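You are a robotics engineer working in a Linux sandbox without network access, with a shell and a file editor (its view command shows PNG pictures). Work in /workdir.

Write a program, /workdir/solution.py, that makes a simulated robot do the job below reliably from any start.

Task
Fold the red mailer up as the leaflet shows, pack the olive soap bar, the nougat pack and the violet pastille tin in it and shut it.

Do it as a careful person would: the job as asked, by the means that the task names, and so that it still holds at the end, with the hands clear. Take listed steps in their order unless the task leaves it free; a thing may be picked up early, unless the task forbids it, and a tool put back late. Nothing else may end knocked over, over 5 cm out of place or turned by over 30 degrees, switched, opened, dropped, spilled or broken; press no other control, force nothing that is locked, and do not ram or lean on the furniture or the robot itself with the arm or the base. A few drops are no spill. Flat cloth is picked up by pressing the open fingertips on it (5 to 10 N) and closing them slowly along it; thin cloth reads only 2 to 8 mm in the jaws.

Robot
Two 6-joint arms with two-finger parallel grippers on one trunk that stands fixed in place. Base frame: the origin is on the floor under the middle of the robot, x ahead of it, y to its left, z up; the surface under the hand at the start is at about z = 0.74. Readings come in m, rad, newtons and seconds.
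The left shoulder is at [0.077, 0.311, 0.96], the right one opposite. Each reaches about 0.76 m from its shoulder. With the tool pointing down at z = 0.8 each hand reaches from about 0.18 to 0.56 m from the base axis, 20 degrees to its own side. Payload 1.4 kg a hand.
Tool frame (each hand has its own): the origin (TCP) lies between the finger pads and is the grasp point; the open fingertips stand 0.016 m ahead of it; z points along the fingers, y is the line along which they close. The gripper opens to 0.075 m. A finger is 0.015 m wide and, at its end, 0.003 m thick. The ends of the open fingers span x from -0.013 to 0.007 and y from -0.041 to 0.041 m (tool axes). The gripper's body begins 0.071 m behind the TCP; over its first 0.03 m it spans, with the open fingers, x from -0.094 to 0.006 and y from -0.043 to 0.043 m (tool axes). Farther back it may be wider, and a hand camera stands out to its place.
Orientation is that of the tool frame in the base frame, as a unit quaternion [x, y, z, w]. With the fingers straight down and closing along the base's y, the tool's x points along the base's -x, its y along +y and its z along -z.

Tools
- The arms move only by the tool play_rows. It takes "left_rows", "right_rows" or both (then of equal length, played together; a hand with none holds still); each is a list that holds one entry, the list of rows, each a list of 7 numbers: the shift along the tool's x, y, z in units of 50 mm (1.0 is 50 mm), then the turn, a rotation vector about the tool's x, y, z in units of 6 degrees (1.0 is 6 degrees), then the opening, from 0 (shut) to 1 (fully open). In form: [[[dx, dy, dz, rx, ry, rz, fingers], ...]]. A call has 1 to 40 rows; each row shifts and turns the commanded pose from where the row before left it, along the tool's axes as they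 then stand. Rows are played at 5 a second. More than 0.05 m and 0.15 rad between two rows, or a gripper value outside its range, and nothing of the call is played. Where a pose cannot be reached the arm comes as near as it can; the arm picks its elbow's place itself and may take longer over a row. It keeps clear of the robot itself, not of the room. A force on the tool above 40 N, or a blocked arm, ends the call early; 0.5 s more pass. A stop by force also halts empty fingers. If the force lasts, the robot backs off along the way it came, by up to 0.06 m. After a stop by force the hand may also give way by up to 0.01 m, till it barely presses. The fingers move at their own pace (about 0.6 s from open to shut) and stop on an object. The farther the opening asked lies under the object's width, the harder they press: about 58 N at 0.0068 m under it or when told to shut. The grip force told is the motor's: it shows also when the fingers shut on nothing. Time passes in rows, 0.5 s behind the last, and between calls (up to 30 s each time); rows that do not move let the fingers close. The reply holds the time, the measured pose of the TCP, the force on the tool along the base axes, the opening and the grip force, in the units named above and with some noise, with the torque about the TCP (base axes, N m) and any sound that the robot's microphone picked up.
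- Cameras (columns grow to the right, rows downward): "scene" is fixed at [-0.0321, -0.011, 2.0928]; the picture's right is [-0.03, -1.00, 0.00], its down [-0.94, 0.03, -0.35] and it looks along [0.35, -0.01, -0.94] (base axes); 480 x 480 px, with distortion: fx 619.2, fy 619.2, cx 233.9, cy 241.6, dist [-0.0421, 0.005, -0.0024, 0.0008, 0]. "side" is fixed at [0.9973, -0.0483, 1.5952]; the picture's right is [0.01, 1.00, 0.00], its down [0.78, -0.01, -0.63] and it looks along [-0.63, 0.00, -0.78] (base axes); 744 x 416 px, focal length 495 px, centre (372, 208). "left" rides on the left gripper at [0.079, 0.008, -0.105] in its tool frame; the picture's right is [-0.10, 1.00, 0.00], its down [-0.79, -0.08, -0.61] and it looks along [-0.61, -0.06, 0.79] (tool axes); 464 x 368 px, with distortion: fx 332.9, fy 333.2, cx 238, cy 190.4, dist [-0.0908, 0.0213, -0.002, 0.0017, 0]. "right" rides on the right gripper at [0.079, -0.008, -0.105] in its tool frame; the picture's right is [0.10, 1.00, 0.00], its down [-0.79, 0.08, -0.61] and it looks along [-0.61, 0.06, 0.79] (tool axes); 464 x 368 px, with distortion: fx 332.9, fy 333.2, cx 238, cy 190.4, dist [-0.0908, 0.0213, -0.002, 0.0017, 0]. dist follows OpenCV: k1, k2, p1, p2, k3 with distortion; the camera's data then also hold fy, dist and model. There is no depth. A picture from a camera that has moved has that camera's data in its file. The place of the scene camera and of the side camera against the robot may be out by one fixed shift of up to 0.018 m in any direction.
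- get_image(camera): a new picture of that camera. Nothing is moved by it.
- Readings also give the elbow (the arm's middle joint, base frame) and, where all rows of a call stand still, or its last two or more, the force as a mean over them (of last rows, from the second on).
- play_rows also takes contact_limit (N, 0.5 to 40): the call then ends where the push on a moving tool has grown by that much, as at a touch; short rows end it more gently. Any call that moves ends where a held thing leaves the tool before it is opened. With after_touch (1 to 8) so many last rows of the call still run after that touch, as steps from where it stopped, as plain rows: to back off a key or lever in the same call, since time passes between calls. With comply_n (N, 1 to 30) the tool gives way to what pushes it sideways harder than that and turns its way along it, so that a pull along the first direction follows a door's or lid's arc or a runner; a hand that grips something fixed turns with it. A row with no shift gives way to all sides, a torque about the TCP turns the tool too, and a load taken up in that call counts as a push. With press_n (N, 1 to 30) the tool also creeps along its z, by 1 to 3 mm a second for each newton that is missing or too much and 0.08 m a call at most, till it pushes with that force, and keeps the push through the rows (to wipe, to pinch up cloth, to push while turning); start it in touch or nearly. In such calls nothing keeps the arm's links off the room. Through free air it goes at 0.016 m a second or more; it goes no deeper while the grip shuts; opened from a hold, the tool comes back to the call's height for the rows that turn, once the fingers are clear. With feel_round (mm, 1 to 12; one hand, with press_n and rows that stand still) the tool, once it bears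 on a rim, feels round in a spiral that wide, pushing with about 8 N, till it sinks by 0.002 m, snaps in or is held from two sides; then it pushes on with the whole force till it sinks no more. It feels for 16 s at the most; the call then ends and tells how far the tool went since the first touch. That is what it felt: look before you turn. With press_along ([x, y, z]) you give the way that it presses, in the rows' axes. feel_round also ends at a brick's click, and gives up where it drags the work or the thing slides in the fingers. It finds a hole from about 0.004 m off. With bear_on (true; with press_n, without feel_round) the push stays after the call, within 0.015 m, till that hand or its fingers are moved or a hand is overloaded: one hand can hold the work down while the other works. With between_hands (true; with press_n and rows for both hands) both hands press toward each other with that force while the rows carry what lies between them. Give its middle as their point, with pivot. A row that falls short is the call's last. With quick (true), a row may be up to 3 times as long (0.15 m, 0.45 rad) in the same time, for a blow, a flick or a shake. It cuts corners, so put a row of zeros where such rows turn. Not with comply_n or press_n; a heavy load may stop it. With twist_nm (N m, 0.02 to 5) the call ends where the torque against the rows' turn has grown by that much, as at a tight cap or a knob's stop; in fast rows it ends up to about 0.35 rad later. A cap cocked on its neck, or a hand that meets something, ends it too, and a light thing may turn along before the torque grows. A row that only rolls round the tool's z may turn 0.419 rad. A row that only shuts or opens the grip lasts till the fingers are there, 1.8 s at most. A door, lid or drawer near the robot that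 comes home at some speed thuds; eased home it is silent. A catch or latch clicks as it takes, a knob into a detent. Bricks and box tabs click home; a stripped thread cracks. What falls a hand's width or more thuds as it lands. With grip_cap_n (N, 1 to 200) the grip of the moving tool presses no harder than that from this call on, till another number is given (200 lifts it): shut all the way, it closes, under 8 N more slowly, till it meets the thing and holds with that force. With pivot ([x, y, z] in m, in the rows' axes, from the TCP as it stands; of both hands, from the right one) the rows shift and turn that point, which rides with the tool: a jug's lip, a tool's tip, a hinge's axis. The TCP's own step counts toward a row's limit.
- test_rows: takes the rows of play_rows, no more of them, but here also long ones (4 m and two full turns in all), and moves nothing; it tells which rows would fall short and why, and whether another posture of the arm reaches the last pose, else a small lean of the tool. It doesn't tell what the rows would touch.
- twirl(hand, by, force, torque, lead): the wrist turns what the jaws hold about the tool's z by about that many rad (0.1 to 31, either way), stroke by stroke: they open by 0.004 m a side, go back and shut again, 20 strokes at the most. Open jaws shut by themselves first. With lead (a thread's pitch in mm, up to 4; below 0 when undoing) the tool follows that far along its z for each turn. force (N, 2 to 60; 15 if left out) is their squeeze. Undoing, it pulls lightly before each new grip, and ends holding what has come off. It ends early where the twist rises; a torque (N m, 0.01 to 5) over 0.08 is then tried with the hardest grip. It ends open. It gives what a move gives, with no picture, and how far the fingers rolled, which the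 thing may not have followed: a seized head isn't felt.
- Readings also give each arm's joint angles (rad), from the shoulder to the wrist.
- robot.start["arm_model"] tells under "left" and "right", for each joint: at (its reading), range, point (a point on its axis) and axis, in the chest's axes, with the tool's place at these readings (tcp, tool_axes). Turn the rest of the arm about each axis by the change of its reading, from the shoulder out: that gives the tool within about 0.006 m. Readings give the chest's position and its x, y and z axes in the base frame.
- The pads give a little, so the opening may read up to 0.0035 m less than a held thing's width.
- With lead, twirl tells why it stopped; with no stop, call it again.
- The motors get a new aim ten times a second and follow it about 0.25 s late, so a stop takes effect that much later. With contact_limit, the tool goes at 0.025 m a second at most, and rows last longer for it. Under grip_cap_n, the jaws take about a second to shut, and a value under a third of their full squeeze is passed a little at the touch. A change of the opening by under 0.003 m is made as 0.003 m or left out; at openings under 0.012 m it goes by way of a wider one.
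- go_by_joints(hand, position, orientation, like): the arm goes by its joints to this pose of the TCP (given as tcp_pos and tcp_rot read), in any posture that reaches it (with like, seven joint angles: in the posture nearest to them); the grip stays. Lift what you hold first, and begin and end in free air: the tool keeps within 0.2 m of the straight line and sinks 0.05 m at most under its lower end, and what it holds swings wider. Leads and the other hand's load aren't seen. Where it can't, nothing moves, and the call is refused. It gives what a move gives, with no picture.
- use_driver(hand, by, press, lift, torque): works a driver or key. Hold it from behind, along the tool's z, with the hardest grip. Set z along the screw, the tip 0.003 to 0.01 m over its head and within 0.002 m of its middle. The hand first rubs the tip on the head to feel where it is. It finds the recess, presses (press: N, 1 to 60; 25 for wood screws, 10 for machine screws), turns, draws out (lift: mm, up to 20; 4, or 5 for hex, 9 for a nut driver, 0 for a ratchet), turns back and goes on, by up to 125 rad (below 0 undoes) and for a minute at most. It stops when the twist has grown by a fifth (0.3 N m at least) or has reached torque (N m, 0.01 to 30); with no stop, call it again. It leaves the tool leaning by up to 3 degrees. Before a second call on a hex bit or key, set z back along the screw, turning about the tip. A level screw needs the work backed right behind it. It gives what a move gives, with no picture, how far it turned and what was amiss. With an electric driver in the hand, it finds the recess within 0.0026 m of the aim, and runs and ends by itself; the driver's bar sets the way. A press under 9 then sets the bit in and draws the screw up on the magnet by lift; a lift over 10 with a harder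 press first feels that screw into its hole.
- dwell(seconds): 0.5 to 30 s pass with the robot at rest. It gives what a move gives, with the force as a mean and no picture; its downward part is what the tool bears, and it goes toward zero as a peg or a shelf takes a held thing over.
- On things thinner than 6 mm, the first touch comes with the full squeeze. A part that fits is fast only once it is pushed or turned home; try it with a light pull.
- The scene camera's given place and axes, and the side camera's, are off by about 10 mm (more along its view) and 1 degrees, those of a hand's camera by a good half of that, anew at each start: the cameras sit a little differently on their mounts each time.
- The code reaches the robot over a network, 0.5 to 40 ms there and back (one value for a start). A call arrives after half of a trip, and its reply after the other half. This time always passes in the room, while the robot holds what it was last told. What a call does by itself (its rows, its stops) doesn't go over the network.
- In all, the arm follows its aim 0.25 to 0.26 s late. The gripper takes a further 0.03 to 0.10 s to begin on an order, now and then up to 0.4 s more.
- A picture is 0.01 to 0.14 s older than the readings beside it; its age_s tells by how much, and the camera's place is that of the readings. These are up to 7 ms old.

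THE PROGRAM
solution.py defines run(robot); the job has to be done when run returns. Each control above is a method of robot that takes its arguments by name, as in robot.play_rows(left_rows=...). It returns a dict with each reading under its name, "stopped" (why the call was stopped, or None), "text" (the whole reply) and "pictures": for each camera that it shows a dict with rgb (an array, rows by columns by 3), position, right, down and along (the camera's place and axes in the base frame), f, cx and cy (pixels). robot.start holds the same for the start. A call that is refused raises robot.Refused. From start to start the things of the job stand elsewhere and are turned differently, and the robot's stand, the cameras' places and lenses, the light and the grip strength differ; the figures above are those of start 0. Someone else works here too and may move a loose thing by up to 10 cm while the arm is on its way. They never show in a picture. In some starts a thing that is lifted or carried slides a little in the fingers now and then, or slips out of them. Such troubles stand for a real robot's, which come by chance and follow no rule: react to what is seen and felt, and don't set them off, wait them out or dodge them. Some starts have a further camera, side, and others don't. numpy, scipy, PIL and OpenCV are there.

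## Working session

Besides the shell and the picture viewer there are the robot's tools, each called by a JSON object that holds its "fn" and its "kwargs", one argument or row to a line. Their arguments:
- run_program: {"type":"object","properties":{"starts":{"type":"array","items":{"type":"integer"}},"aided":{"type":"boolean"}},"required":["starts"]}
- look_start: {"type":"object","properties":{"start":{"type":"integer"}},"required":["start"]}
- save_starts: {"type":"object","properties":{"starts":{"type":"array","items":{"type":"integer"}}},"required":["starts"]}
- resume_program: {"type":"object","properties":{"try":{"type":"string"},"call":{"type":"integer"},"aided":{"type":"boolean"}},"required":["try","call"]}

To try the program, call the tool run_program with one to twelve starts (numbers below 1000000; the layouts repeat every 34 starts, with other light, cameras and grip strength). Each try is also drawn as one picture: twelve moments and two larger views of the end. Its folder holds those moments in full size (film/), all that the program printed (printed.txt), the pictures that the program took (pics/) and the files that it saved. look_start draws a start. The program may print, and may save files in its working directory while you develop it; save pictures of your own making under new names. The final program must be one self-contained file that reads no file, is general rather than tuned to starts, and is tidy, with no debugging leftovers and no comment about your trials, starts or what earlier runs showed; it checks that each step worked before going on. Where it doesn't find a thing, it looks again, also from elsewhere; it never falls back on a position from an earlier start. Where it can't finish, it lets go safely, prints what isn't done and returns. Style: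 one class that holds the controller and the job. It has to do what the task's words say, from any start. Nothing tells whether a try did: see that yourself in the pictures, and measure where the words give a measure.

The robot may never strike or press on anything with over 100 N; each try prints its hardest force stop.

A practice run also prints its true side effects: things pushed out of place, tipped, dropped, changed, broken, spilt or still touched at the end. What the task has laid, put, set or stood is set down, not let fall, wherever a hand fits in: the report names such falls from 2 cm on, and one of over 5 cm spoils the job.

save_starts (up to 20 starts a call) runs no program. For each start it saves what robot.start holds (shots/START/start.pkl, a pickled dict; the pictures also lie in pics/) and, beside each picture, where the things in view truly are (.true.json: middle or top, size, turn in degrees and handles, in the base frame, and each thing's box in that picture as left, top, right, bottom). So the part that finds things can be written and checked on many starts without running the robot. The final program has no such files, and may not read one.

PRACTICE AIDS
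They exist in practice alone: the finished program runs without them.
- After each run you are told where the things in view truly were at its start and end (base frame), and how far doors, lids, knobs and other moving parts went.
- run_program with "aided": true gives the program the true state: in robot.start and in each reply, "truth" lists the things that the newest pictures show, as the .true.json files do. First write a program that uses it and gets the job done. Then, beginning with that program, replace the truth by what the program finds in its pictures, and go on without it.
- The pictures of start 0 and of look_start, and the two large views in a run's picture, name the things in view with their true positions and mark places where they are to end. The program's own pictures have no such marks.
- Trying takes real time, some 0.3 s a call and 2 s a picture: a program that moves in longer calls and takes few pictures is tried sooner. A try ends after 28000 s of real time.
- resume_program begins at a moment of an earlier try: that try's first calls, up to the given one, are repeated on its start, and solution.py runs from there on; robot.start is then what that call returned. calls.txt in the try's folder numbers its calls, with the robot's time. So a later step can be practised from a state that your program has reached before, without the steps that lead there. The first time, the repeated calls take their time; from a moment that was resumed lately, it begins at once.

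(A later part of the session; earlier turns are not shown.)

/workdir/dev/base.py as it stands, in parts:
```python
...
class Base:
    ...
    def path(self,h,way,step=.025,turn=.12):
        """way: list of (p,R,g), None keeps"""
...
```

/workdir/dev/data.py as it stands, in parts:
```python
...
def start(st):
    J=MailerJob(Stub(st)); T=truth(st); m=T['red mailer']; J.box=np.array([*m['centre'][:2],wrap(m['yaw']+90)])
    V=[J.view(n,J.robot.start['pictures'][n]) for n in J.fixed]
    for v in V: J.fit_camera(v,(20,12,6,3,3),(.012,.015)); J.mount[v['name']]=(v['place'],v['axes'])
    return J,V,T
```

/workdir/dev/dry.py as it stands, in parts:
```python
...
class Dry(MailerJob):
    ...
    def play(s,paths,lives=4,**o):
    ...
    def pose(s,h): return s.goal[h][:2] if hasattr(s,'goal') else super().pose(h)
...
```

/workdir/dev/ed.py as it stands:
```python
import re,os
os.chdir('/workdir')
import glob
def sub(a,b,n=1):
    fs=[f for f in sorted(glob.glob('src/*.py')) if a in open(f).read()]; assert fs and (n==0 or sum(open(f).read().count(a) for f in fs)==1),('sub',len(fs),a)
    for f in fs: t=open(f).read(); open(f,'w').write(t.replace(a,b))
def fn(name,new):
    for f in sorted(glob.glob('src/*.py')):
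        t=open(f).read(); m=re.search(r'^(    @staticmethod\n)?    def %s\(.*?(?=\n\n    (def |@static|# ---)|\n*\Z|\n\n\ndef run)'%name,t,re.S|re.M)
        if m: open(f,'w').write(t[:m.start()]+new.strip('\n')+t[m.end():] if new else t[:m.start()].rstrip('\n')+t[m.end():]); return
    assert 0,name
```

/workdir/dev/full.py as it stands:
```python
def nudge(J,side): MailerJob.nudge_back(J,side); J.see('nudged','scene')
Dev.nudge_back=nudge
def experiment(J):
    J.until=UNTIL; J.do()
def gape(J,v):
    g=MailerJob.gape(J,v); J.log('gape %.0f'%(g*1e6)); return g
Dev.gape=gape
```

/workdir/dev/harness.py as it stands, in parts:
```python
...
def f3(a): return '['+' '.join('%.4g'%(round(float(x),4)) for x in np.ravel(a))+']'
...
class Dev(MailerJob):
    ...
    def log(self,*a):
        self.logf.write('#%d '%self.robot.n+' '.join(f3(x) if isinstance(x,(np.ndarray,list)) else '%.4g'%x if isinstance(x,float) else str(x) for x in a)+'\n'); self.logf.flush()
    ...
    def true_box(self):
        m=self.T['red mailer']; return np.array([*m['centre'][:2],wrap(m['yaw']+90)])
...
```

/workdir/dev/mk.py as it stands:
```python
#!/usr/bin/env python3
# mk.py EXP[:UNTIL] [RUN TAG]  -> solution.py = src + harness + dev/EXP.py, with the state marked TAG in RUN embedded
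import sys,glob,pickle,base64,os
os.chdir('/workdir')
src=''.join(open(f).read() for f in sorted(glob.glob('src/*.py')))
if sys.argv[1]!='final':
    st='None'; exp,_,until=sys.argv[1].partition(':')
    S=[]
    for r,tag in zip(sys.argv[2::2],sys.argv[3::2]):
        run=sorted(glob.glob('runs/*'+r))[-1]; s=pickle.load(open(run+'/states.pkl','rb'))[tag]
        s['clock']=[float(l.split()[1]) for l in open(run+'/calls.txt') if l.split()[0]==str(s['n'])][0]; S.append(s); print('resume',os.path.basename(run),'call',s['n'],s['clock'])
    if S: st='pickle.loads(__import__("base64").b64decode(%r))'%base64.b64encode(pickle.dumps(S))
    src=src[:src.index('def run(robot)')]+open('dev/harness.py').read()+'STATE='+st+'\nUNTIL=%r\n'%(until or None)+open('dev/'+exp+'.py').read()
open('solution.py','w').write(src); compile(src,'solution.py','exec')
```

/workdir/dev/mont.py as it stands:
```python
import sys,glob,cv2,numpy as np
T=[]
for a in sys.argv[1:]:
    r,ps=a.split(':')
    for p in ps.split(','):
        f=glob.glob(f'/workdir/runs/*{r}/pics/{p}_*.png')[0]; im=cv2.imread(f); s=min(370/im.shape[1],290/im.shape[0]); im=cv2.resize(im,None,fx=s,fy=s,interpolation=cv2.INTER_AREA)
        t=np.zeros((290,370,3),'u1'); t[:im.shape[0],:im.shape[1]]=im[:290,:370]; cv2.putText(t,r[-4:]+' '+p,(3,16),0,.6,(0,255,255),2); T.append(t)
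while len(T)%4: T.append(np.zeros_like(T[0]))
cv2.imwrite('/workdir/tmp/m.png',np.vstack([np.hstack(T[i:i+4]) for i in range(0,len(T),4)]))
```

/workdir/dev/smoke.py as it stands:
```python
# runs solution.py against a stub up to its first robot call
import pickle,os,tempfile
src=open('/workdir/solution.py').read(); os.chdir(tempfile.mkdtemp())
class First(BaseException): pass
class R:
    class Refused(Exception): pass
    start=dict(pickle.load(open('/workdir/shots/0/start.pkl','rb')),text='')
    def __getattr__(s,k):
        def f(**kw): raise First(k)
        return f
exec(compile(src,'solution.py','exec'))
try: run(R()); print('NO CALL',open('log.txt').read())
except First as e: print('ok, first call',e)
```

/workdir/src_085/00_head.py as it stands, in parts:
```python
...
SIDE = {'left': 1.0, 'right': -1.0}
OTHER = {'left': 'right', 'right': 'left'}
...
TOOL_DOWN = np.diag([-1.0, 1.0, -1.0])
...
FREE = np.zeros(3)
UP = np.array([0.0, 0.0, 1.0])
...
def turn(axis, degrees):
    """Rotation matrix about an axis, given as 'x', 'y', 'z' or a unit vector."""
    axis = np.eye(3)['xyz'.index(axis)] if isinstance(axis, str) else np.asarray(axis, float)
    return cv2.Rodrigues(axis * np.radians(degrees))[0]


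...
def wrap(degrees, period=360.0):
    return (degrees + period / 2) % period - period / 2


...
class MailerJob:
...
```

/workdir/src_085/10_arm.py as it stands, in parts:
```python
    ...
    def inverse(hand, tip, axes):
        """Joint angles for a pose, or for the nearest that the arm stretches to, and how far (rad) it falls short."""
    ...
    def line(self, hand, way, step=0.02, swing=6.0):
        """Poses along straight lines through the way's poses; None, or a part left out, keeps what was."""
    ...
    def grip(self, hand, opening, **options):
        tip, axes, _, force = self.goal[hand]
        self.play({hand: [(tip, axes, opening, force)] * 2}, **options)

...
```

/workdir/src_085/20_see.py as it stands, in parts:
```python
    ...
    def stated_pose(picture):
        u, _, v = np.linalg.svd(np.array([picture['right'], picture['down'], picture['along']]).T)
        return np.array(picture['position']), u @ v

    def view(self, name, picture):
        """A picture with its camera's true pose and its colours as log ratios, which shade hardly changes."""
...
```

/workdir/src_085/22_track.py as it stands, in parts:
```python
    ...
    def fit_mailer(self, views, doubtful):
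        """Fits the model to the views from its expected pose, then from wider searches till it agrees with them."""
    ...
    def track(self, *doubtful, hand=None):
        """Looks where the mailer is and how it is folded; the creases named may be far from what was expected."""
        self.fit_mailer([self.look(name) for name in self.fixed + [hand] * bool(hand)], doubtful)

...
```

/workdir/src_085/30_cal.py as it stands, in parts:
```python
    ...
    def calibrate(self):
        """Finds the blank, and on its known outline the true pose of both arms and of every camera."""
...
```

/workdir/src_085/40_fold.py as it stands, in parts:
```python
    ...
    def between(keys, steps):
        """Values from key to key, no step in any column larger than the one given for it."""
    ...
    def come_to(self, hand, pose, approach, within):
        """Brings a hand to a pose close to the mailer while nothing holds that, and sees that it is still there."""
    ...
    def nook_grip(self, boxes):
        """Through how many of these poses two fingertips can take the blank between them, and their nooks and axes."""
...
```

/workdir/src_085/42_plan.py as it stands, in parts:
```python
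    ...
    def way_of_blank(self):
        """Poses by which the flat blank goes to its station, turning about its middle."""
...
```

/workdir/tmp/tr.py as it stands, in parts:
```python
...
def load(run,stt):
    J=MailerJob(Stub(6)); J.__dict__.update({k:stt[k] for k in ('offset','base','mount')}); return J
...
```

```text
truly, at the end (base frame, m): small tower leg middle [0.355, -0.433, 0.766], turned 90.0 degrees; small tower leg middle [0.349, -0.496, 0.766], turned 0.0 degrees; small tower leg middle [0.349, -0.364, 0.766], turned -90.0 degrees; small tower leg middle [0.349, -0.553, 0.766], turned -90.0 degrees; tower arch middle [0.418, -0.47, 0.762], turned -90.0 degrees; tower arch middle [0.418, -0.385, 0.762], turned -90.0 degrees; tower arch middle [0.47, -0.47, 0.762], turned -90.0 degrees; tower arch middle [0.47, -0.385, 0.762], turned -90.0 degrees; narrow tower shaft middle [0.39, -0.61, 0.761], turned -90.0 degrees; large tower leg middle [0.537, -0.467, 0.773], turned -90.0 degrees; large tower leg middle [0.547, -0.381, 0.773], turned 180.0 degrees; tower base middle [0.55, -0.605, 0.747], turned -90.0 degrees; large tower leg middle [0.62, -0.467, 0.773], turned -90.0 degrees; large tower leg middle [0.62, -0.391, 0.773], turned 0.0 degrees
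truly, parts that move: red mailer right front ear turns from 90 (shut) to 0 (open) degrees: -0 at the start, -20.5 to 157.6 on the way, 89.5 at the end; red mailer left front ear turns from 90 (shut) to 0 (open) degrees: -0 at the start, -20.5 to 157.2 on the way, 89.5 at the end; red mailer right wall top turns from 90 (shut) to 0 (open) degrees: 0 at the start, -0.1 to 97.9 on the way, 85.7 at the end; red mailer right outer wall turns from 90 (shut) to 0 (open) degrees: -0 at the start, -0.1 to 90.8 on the way, 89.6 at the end; red mailer right inner wall turns from 90 (shut) to 0 (open) degrees: 0 at the start, 0 to 115.9 on the way, 93.7 at the end; red mailer left wall top turns from 90 (shut) to 0 (open) degrees: 0 at the start, -0.1 to 98.1 on the way, 91 at the end; red mailer left inner wall turns from 90 (shut) to 0 (open) degrees: 0 at the start, -0.1 to 114.6 on the way, 88.3 at the end; red mailer front wall turns from 90 (shut) to 0 (open) degrees: 0 at the start, -2.5 to 145.4 on the way, 89.4 at the end
The mailer is folded, packed and shut.

start 6819: the program ran to its end; ended at 1049 s after 492 calls; force stops 0; side effects: none; picture: runs/086_start6819/film.png
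truly, at the start (base frame, m): red mailer middle [0.394, -0.047, 0.741], turned -99.0 degrees; olive soap bar middle [0.521, 0.149, 0.748], turned 54.0 degrees; red mailer inside top [0.398, -0.048, 0.743], turned -99.0 degrees; nougat pack middle [0.56, -0.319, 0.748], turned -42.0 degrees; violet pastille tin middle [0.266, 0.161, 0.748], turned -107.0 degrees; red mailer right wall top middle [0.369, -0.205, 0.741], turned to 0.0 degrees (shut 90.0, open 0.0); red mailer right inner wall middle [0.364, -0.239, 0.741], turned to 0.0 degrees (shut 90.0, open 0.0); red mailer left front ear middle [0.328, 0.078, 0.741], turned to -0.0 degrees (shut 90.0, open 0.0); red mailer right outer wall middle [0.375, -0.171, 0.741], turned to -0.0 degrees (shut 90.0, open 0.0); red mailer left outer wall middle [0.413, 0.076, 0.741], turned to -0.0 degrees (shut 90.0, open 0.0); red mailer left wall top middle [0.419, 0.111, 0.741], turned to 0.0 degrees (shut 90.0, open 0.0); red mailer right back ear middle [0.46, -0.173, 0.741], turned to 0.0 degrees (shut 90.0, open 0.0); red mailer right front ear middle [0.293, -0.147, 0.741], turned to -0.0 degrees (shut 90.0, open 0.0); red mailer left inner wall middle [0.424, 0.145, 0.741], turned to 0.0 degrees (shut 90.0, open 0.0); red mailer front wall middle [0.31, -0.034, 0.741], turned to 0.0 degrees (shut 90.0, open 0.0); red mailer right lid wing middle [0.545, -0.177, 0.741], turned to 0.0 degrees (shut 90.0, open 0.0)
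truly, at the end (base frame, m): small tower leg middle [0.249, -0.464, 0.766], turned -90.0 degrees; tower arch middle [0.318, -0.485, 0.762], turned -90.0 degrees; small tower leg middle [0.255, -0.533, 0.766], turned 90.0 degrees; tower arch middle [0.37, -0.485, 0.762], turned -90.0 degrees; tower arch middle [0.318, -0.57, 0.762], turned -90.0 degrees; small tower leg middle [0.249, -0.596, 0.766], turned 0.0 degrees; tower arch middle [0.37, -0.57, 0.762], turned -90.0 degrees; large tower leg middle [0.447, -0.481, 0.773], turned 180.0 degrees; small tower leg middle [0.249, -0.653, 0.766], turned -90.0 degrees; large tower leg middle [0.437, -0.567, 0.773], turned -90.0 degrees; large tower leg middle [0.52, -0.491, 0.773], turned 0.0 degrees; narrow tower shaft middle [0.29, -0.71, 0.761], turned -90.0 degrees; large tower leg middle [0.52, -0.567, 0.773], turned -90.0 degrees; red mailer right wall top middle [0.394, -0.121, 0.805], turned to 84.6 degrees (shut 90.0, open 0.0); tower base middle [0.45, -0.705, 0.747], turned -90.0 degrees; red mailer right outer wall middle [0.394, -0.124, 0.773], turned to 89.6 degrees (shut 90.0, open 0.0)
truly, parts that move: red mailer right wall top turns from 90 (shut) to 0 (open) degrees: 0 at the start, 0 to 97.7 on the way, 84.6 at the end; red mailer right inner wall turns from 90 (shut) to 0 (open) degrees: 0 at the start, 0 to 115.3 on the way, 94.7 at the end; red mailer left front ear turns from 90 (shut) to 0 (open) degrees: -0 at the start, -19.1 to 150.8 on the way, 89.5 at the end; red mailer right outer wall turns from 90 (shut) to 0 (open) degrees: -0 at the start, -0 to 90.7 on the way, 89.6 at the end; red mailer left outer wall turns from 90 (shut) to 0 (open) degrees: -0 at the start, -0 to 90.4 on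 the way, 89.6 at the end; red mailer left wall top turns from 90 (shut) to 0 (open) degrees: 0 at the start, -0.2 to 98.2 on the way, 85.7 at the end; red mailer right back ear turns from 90 (shut) to 0 (open) degrees: 0 at the start, -19.3 to 147.4 on the way, 89.5 at the end; red mailer right front ear turns from 90 (shut) to 0 (open) degrees: -0 at the start, -19.1 to 156.9 on the way, 89.5 at the end
The mailer is folded, packed and shut.

start 6833: the program ran to its end; ended at 424 s after 261 calls; force stops 0; side effects: none; picture: runs/086_start6833/film.png
truly, at the start (base frame, m): red mailer middle [0.492, -0.077, 0.741], turned 10.0 degrees; olive soap bar middle [0.309, 0.22, 0.748], turned 145.0 degrees; red mailer inside top [0.491, -0.073, 0.743], turned 10.0 degrees; nougat pack middle [0.442, -0.261, 0.748], turned 69.0 degrees; violet pastille tin middle [0.457, 0.266, 0.748], turned -7.0 degrees; red mailer left lid wing middle [0.359, 0.072, 0.741], turned to 0.0 degrees (shut 90.0, open 0.0); red mailer left inner wall middle [0.301, -0.111, 0.741], turned to 0.0 degrees (shut 90.0, open 0.0); red mailer left wall top middle [0.335, -0.105, 0.741], turned to 0.0 degrees (shut 90.0, open 0.0); red mailer left outer wall middle [0.369, -0.099, 0.741], turned to -0.0 degrees (shut 90.0, open 0.0); red mailer left front ear middle [0.395, -0.179, 0.741], turned to -0.0 degrees (shut 90.0, open 0.0); red mailer tuck flap middle [0.449, 0.169, 0.741], turned to -0.0 degrees (shut 90.0, open 0.0); red mailer left back ear middle [0.365, -0.014, 0.741], turned to 0.0 degrees (shut 90.0, open 0.0); red mailer lid middle [0.463, 0.09, 0.741], turned to -0.0 degrees (shut 90.0, open 0.0); red mailer back wall middle [0.477, 0.008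, 0.741], turned to -0.0 degrees (shut 90.0, open 0.0); red mailer front wall middle [0.507, -0.161, 0.741], turned to 0.0 degrees (shut 90.0, open 0.0); small tower leg middle [0.299, -0.364, 0.766], turned -90.0 degrees
truly, at the end (base frame, m): red mailer middle [0.26, 0.011, 0.745], turned -90.0 degrees; olive soap bar middle [0.347, 0.297, 0.748], turned 110.0 degrees; red mailer inside top [0.264, 0.011, 0.747], turned -90.0 degrees; nougat pack middle [0.355, -0.283, 0.748], turned 76.0 degrees; violet pastille tin middle [0.448, 0.3, 0.749], turned -12.0 degrees; red mailer left inner wall middle [0.26, 0.205, 0.746], turned to 0.6 degrees (shut 90.0, open 0.0); red mailer left wall top middle [0.26, 0.17, 0.746], turned to 0.5 degrees (shut 90.0, open 0.0); red mailer left outer wall middle [0.26, 0.136, 0.745], turned to 0.1 degrees (shut 90.0, open 0.0); red mailer left back ear middle [0.343, 0.124, 0.76], turned to 8.6 degrees (shut 90.0, open 0.0); small tower leg middle [0.299, -0.496, 0.766], turned 0.0 degrees; small tower leg middle [0.299, -0.553, 0.766], turned -90.0 degrees; red mailer left front ear middle [0.177, 0.125, 0.734], turned to -0.7 degrees (shut 90.0, open 0.0); small tower leg middle [0.305, -0.433, 0.766], turned 90.0 degrees; small tower leg middle [0.299, -0.364, 0.766], turned -90.0 degrees; red mailer left lid wing middle [0.429, 0.115, 0.757], turned to 7.1 degrees (shut 90.0, open 0.0)
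truly, parts that move: red mailer left lid wing turns from 90 (shut) to 0 (open) degrees: 0 at the start, -3 to 7.1 on the way, 7.1 at the end; red mailer left inner wall turns from 90 (shut) to 0 (open) degrees: 0 at the start, 0 to 1.2 on the way, 0.6 at the end; red mailer left wall top turns from 90 (shut) to 0 (open) degrees: 0 at the start, 0 to 1.2 on the way, 0.5 at the end; red mailer left outer wall turns from 90 (shut) to 0 (open) degrees: -0 at the start, -0.4 to 3 on the way, 0.1 at the end; red mailer left front ear turns from 90 (shut) to 0 (open) degrees: -0 at the start, -0.7 to -0 on the way, -0.7 at the end; red mailer tuck flap turns from 90 (shut) to 0 (open) degrees: -0 at the start, -0 to 3 on the way, 1.1 at the end; red mailer left back ear turns from 90 (shut) to 0 (open) degrees: 0 at the start, -1.3 to 8.6 on the way, 8.6 at the end; red mailer lid turns from 90 (shut) to 0 (open) degrees: -0 at the start, -16.6 to 0.1 on the way, -15.7 at the end
While turning the blank: the mailer is no longer where it was
While turning the blank: stopped in row 31 (left hand): the arm was blocked (hand on something outside); the commanded pose is now the measured one
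While turning the blank: the mailer is no longer where it was
While turning the blank: stopped in row 25 (left hand): the arm was blocked (hand on something outside); the commanded pose is now the measured one
While turning the blank: the mailer is no longer where it was
While turning the blank: stopped in row 32 (left hand): the arm was blocked (hand on something outside); the commanded pose is now the measured one
While turning the blank: the mailer is no longer where it was
Not done: turning the blank, and all that comes after it.
```

```bash
cd /workdir; for s in 6814 6833 6813; do echo == $s; ls runs/086_start$s/pics | grep png | sed 's/.png//; s/_scene/s/; s/_side/d/; s/_left/L/; s/_right/R/' | tr ' ' '\n' | grep -v d | tr '\n' ' ' | cut -c1-420; echo; done; ls runs/086_start6801/pics | grep png | sed 's/.png//; s/_scene/s/; s/_side/d/; s/_left/L/; s/_right/R/' | grep -v d | tail -42 | tr '\n' ' '
```

```text
== 6814
000L 000R 000s 003s 006L 009L 012L 014L 017L 019L 023R 026R 028R 031R 034R 037R 040s 042s 044s 046s 050R 071s 073s 076R 095s 097s 100L 124s 128s 133s 143s 145s 148L 154s 156s 158s 160s 162s 165L 171s 173s 175s 177s 179s 182L 188s 190s 192s 194s 196s 199L 205s 207s 209s 211s 213s 216L 222s 224s 226s 228s 230s 233L 237s 239s 241s 243s 245s 248L 252s 254s 256s 258s 

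== 6833
000L 000R 000s 004s 007L 010L 012L 015L 017L 020L 024R 026R 029R 032R 034R 037R 040s 042s 044s 046s 049L 066s 068s 072R 090s 092s 095L 108s 112s 117s 127s 130s 136s 138s 140s 142s 144s 147L 162s 166s 169s 180s 182s 184s 186s 191s 197s 199s 201s 203s 207s 211s 222s 224s 226s 228s 232s 237s 239s 241s 243s 246s 250s 261s 263s 265s 267s 271s 277s 279s 281s 283s 

== 6813
000L 000R 000s 004s 007L 010L 012L 015L 017L 020L 025R 027R 030R 032R 035R 037R 040s 042s 044s 046s 049L 068s 072s 077s 091s 093s 095s 097s 099s 102R 119s 123s 126s 136s 140s 163s 166s 172s 175s 190s 196s 200s 218L 220s 224s 228s 247R 249s 252s 256s 267s 277s 300s 302R 310s 314s 318s 332s 349s 351L 358s 363s 369s 371s 374L 384s 394L 396s 398s 401R 411s 422R 424s 426s 429L 435s 446L 448s 452s 456s 484L 486s 490s 494s 

410L 413s 418s 424s 426s 429L 436s 448L 450s 454s 458s 485L 487s 490s 494s 522R 524s 528s 534s 537s 550L 552s 558s 571L 575R 577s 581s 593L 596R 599s 604s 611s 615s 622s 626s 633s 638s 645s 650s 657s 664s 671s 
```

```bash
cd /workdir; python3 dev/mont.py 086_start6814:040,071,076,095,124,133,143,148 086_start6833:108,117,127,136,162,169,180,184; cp tmp/m.png tmp/m1.png; python3 dev/mont.py 086_start6801:550,552,571,577,581,593,596,599,604,615,671 086_start6813:091
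```

```text
(no output)
```

View /workdir/tmp/m1.png

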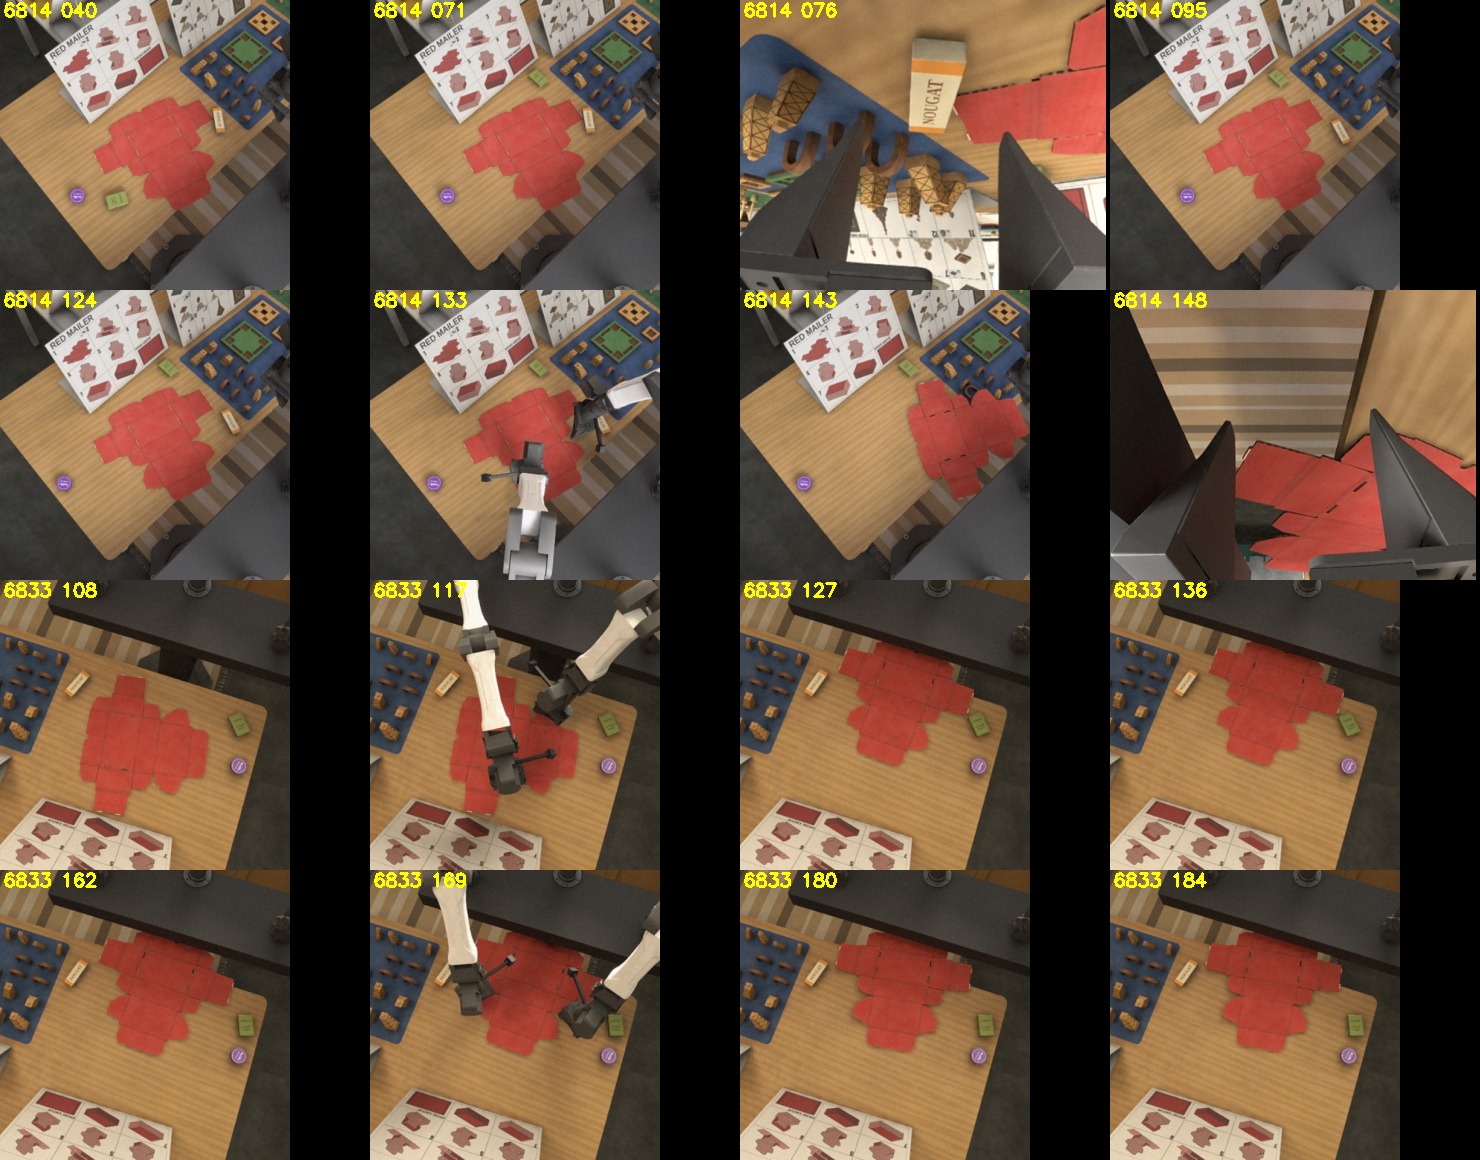

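View /workdir/tmp/m.png

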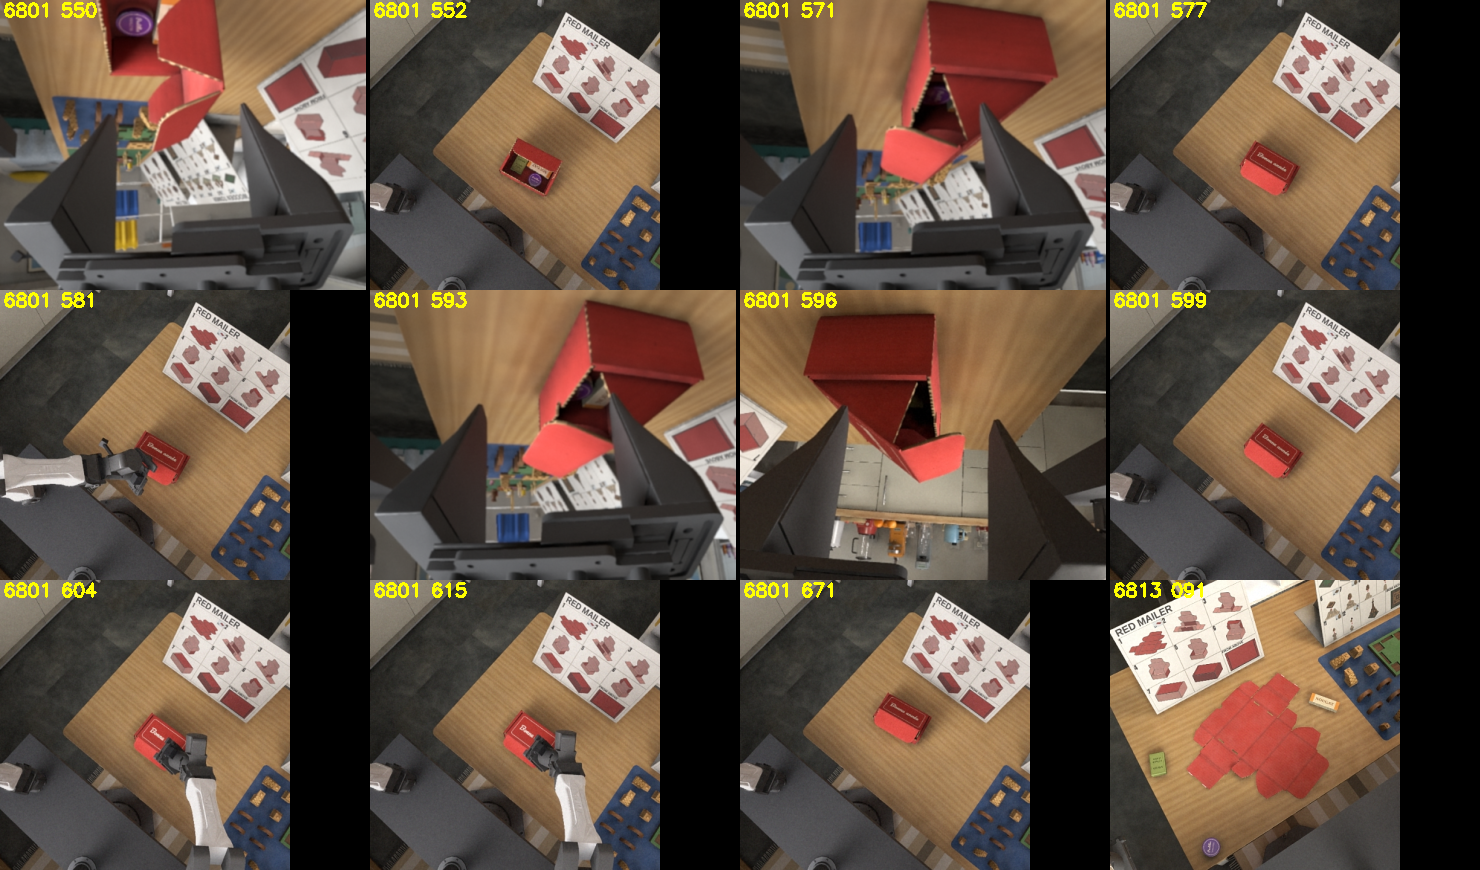

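{"fn": "save_starts", "kwargs": {
  "starts": [6814,6833,6813]
}}

```text
shots/6814: start.pkl, pics/000_scene.true.json, pics/000_right.true.json, pics/000_left.true.json, pics/000_side.true.json
shots/6833: start.pkl, pics/000_scene.true.json, pics/000_right.true.json, pics/000_left.true.json, pics/000_side.true.json
shots/6813: start.pkl, pics/000_scene.true.json, pics/000_right.true.json, pics/000_left.true.json, pics/000_side.true.json
```

```bash
cd /workdir; export OMP_NUM_THREADS=1; cat > tmp/rp.py <<'EOF'
import sys,glob,os,json,pickle,numpy as np
from PIL import Image
exec(''.join(open(f).read() for f in sorted(glob.glob('/workdir/src/*.py'))))
n=sys.argv[1]; d=f'/workdir/runs/086_start{n}/pics/'
class R: start=pickle.load(open(f'/workdir/shots/{n}/start.pkl','rb'))
fs={c:[f for f in sorted(glob.glob(d+f'*_{c}.png')) if not os.path.basename(f).startswith('000')] for c in('scene','side','left','right')}
class J(MailerJob):
    def travel(s,*a): pass
    def park(s,*a): pass
    def viewpoints(s,h,c): return [0]*6
    def look(s,c,f=None):
        f=f or fs[c].pop(0); p=dict(R.start['pictures'][c]); p.update({k:v for k,v in json.load(open(f[:-3]+'json')).items() if k in('position','right','down','along')}); p['rgb']=np.array(Image.open(f).convert('RGB'))
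        s.reading=dict(s.reading)
        for h in SIDE:
            if h==c:
                pl,ax=s.stated_pose(p); tool=ax@M[c][1].T; q=s.inverse(c,pl-tool@M[c][0],tool)[0]
            else: q=s.inverse(h,np.array([.25,.44*SIDE[h],.97]),TOOL_DOWN)[0]
            s.reading[f'{h}_joint angles']=np.insert(q,2,0); s.reading[f'{h}_grip_width']=.075
        return s.view(c,p)
j=J(R); M=dict(j.mount); j.calibrate(); np.set_printoptions(precision=3,suppress=True,linewidth=200)
print(n,'box',j.box,'near',j.near,'L',j.left,'R',j.right,'far',j.far[::20,1],'station',j.stations['blank'])
def at(k): 
    j.fit_mailer([j.look(c,glob.glob(d+f'{k+i:03d}_{c}.png')[0]) for i,c in enumerate(('scene','side'))],())
for k in map(int,sys.argv[2:]):
    try: at(k)
    except Hindered as e: print(e)
    w=np.array(j.way_of_blank()); l,g=j.nook_grip(w); print(k,'box',j.box,'lasts',l,'end',w[max(l-1,0)],g and {h:g[h][0] for h in g}); print('   way',*w[::4])
EOF
(timeout 100 python3 tmp/rp.py 6814 124 143 2>&1 | tail -8) & (timeout 100 python3 tmp/rp.py 6833 108 127 162 180 2>&1 | tail -12); wait; sed -n 96,118p runs/086_start6833/calls.txt | tr '\n' ';'
```

```text
6814 box [  0.528  -0.178 166.508] near 0.2760000000000002 L 0.2480000000000009 R -0.4399999999999997 far [0.736 0.736 0.732 0.728 0.724 0.724 0.972 0.968 0.976] station [  0.41  -0.04 -66.  ]
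124 box [  0.528  -0.178 166.509] lasts 25 end [  0.41  -0.04 294.  ] {'left': (121.5, -106, -80, 'lid'), 'right': (121.5, 106, 80, 'lid')}
   way [  0.528  -0.178 166.509] [  0.519  -0.147 187.757] [  0.504  -0.117 209.006] [  0.484  -0.09  230.254] [  0.461  -0.068 251.503] [  0.435  -0.051 272.751] [  0.41  -0.04 294.  ]
143 box [   0.369   -0.289 -117.73 ] lasts 25 end [  0.41  -0.04 -66.  ] {'left': (-112, 0, 180, 'front'), 'right': (61.5, 145.5, 45, 'floor')}
   way [   0.369   -0.289 -117.73 ] [   0.376   -0.144 -109.109] [   0.383   -0.141 -100.487] [  0.39   -0.144 -91.865] [  0.396  -0.119 -83.243] [  0.403  -0.079 -74.622] [  0.41  -0.04 -66.  ]
6833 box [ 0.49  -0.078 99.987] near 0.22800000000000015 L 0.348000000000001 R -0.33999999999999964 far [0.836 0.74  0.732 0.728 0.724 0.724 0.724 0.776 0.844] station [  0.42   0.06 -66.  ]
108 box [  0.49   -0.078 100.01 ] lasts 25 end [  0.42   0.06 -66.  ] {'left': (121.5, 106, 80, 'lid'), 'right': (121.5, -106, -80, 'lid')}
   way [  0.49   -0.078 100.01 ] [ 0.462 -0.067 72.342] [ 0.437 -0.047 44.673] [ 0.419 -0.02  17.005] [  0.41    0.01  -10.663] [  0.411   0.038 -38.332] [  0.42   0.06 -66.  ]
127 box [  0.301  -0.046 108.586] lasts 14 end [ 0.327 -0.001 14.019] {'left': (61.5, -145.5, -45, 'floor'), 'right': (-61.5, -145.5, -135, 'front')}
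   way [  0.301  -0.046 108.586] [ 0.304 -0.043 79.489] [ 0.31  -0.03  50.391] [ 0.322 -0.008 21.293] [ 0.345  0.018 -7.805] [  0.378   0.042 -36.902] [  0.42   0.06 -66.  ]
162 box [ 0.247 -0.003 -1.297] lasts 25 end [  0.42   0.06 -66.  ] {'left': (121.5, 106, 80, 'lid'), 'right': (121.5, -106, -80, 'lid')}
   way [ 0.247 -0.003 -1.297] [  0.273   0.009 -12.081] [  0.3     0.021 -22.865] [  0.328   0.032 -33.649] [  0.358   0.042 -44.432] [  0.388   0.052 -55.216] [  0.42   0.06 -66.  ]
180 box [ 0.236 -0.013  8.164] lasts 25 end [  0.42   0.06 -66.  ] {'left': (121.5, 106, 80, 'lid'), 'right': (121.5, -106, -80, 'lid')}
   way [ 0.236 -0.013  8.164] [ 0.262  0.001 -4.197] [  0.29    0.014 -16.558] [  0.32    0.028 -28.918] [  0.352   0.04  -41.279] [  0.385   0.051 -53.639] [  0.42   0.06 -66.  ]
96 165.8 s play_rows;97 166.7 s play_rows;98 166.7 s get_image;99 166.7 s get_image;100 169.1 s play_rows;101 177.7 s play_rows;102 184.8 s play_rows;103 186.3 s play_rows;104 190.5 s play_rows;105 196.4 s play_rows;106 196.4 s get_image;107 196.5 s get_image;108 203.5 s play_rows;109 203.5 s get_image;110 203.5 s get_image;111 206.5 s play_rows;112 208.2 s play_rows;113 212.7 s play_rows;114 213.8 s play_rows;115 213.8 s get_image;116 213.9 s get_image;117 214.2 s get_image;118 214.2 s get_image;
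```

```bash
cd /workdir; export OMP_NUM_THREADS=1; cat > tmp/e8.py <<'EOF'
exec(open('dev/ed.py').read())
fn('drag','''
    def in_nook(self, nook, axes, out=0.0):
        """The place of a fingertip that stands in a nook of the blank, or so far out of it."""
        a, b, heading, _ = nook
        return self.at(a / 1000, b / 1000, 0) + out * turn('z', self.box[2] + heading)[:, 0] + 0.0025 * axes[:, 0]

    def astray(self, grip):
        """Looks at the blank; gives how far the fingertips that drag it are from their nooks."""
        self.track()
        return max(np.linalg.norm((self.in_nook(*grip[hand]) - self.pose(hand)[0])[:2]) for hand in SIDE)

    def drag(self, boxes, grip):
        """Slides the flat blank through these poses between two fingertips that stand on the table in its nooks.

        It goes stretch by stretch, and ends early where a fingertip has lost its nook."""
        def place(hand, out=0.0):
            return self.in_nook(*grip[hand], out)

        def push(hand):
            across = place(OTHER[hand]) - place(hand)
            return 3 * across / np.linalg.norm(across) - 3.5 * UP

        for hand in SIDE:
            self.come_to(hand, (place(hand, 0.014) + 0.012 * UP, grip[hand][1], 0.0), -0.03 * UP, 0.002)
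        self.play({hand: self.line(hand, [(place(hand, 0.014),), (None, None, None, -3.5 * UP), (None,),
                                          (place(hand), None, None, push(hand)), (None,)], 0.0061) for hand in SIDE})
        boxes = self.between(boxes, [0.008, 0.008, 2.5])
        for first in range(0, len(boxes), 6):
            paths = {hand: [self.goal[hand]] for hand in SIDE}
            for box in boxes[first:first + 6]:
                self.box = box
                for hand, path in paths.items():
                    way = place(hand) - path[-1][0]
                    force = push(hand) + 2.5 * way / (np.linalg.norm(way) + 0.001)
                    path.append((place(hand), grip[hand][1], 0.0, force))
            self.play({hand: path[1:] for hand, path in paths.items()})
            if self.astray(grip) > 0.025:
                break
        tips = {hand: self.pose(hand)[0] for hand in SIDE}
        self.play({hand: self.line(hand, [(tip, None, None, FREE), (tip - push(hand) * 0.0025,), (tip + 0.04 * UP,)])
                   for hand, tip in tips.items()})
''')
EOF
python3 tmp/e8.py; cat >> dev/full.py <<'EOF'
def astray(J,grip):
    plan=J.box.copy(); r=MailerJob.astray(J,grip); seen=J.box; out=[]
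    if 'red mailer' in J.T: J.box=J.true_box()
    for h in SIDE:
        e=turn('z',-J.box[2]-grip[h][0][2])@(J.pose(h)[0]-J.in_nook(*grip[h]))
        out.append('%s(%.0f %.0f z%.0f)'%(h[0],*e*1e3))
    d=J.box-plan; J.box=seen
    J.log('drag %.0f'%(r*1e3),*out,'off(%.0f %.0f %.0f)'%(d[0]*1e3,d[1]*1e3,wrap(d[2]))); return r
Dev.astray=astray
def drag(J,boxes,grip):
    J.log('NOOKS',*['%s%s ax%s'%(h[0],grip[h][0][:2],f3(np.round(turn('z',-J.box[2]-grip[h][0][2])@grip[h][1][:,2],1))) for h in SIDE],'%.0f->%.0f'%(boxes[0][2],boxes[-1][2])); MailerJob.drag(J,boxes,grip)
Dev.drag=drag
EOF
python3 dev/mk.py "full:raising the front" && python3 dev/smoke.py; cat dev/dry.py | cut -c1-200 | head -40
```

```text
ok, first call play_rows
# dry.py layouts [variant]: kinematic dry run of the whole job (no robot); prints reach and clearance trouble per step
__name__='x'
exec(open('/workdir/dev/off.py').read())
import time
def setup(run):
    J=state(run,'2'); T=views(J,0,60)[-1]['T']; J.goods={n:np.array([*T[n]['centre'][:2],T[n]['yaw']+90]) for n in GOODS}; return J
import sys,traceback
class Dry(MailerJob):
    def note(s,t):
        if t not in s.notes: s.notes.append(t)
    def play(s,paths,lives=4,**o):
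        n=max(map(len,paths.values())); who=sys._getframe(1).f_code.co_name
        f=sys._getframe(1)
        while f.f_code.co_name in('move','shift','grip','travel','come_to','park','let_go'): f=f.f_back
        who=f.f_code.co_name
        for i in range(n):
            for h,p in paths.items():
                s.goal[h]=(*p[min(i,len(p)-1)],FREE)[:4]; s.sent[h]=s.command(h,s.goal[h][0],s.goal[h][1],s.goal[h][3])
                j,m=s.motor_joints(h,*s.goal[h][:2])
                if m<0.0: s.bad[who+'.'+h[0]]=min(s.bad.get(who+'.'+h[0],(0,0)),(round(m,2),int(np.minimum(j-JOINT_LOW,JOINT_HIGH-j).argmin())+1))
            a=s.apart({h:s.inverse(h,*s.sent[h])[0] for h in SIDE})
            if a<0: s.bad[who+'.apart']=min(s.bad.get(who+'.apart',(0,0)),(round(a,3),0))
            if s.seating and who=='seat_tabs' and (VAR!='prop' or s.goal[OTHER[s.seating]][0][2]>TABLE+.1 or any(s.latched.values())): s.latched[s.seating]=True
    def pose(s,h): return s.goal[h][:2] if hasattr(s,'goal') else super().pose(h)
    def width(s,h):
        n=sys._getframe(1).f_locals.get('name'); return GOODS[n][0] if n in GOODS else .003
    def wait(s,t): pass
    def look(s,n): return {'name':n}
    def fit_mailer(s,v,d):
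        s.box=np.r_[s.box[:2],wrap(s.box[2])]; s.fold.update(s.locked_creases())
        if any(s.latched.values()): s.fold.update(back=89,front=90)
        if VAR=='pull' and sys._getframe(2).f_code.co_name=='lift_side' and 'outer' in d[0]: s.fold[d[0]]=13
    def gaze(s,*a,**k):
        v=super().gaze(*a,**k)
        if not v: s.note('nogaze:'+sys._getframe(2).f_code.co_name+a[0][0])
        elif len(a)>4 and a[4]: s.slopes.append(int(np.degrees(np.arccos(-(s.goal[a[0]][1]@[-.42,0,.91])[2]))))
        return v
    def find(s,n,views=None): s.goods[n]=s.goods.get(n,s.keep.get(n))
    def pull_nearer(s,n): s.note('pull'+n[0]); s.goods[n]=s.goods[n]+[-.1,0,0]
    def spot(s,n,views,around=None,inside=False):
```

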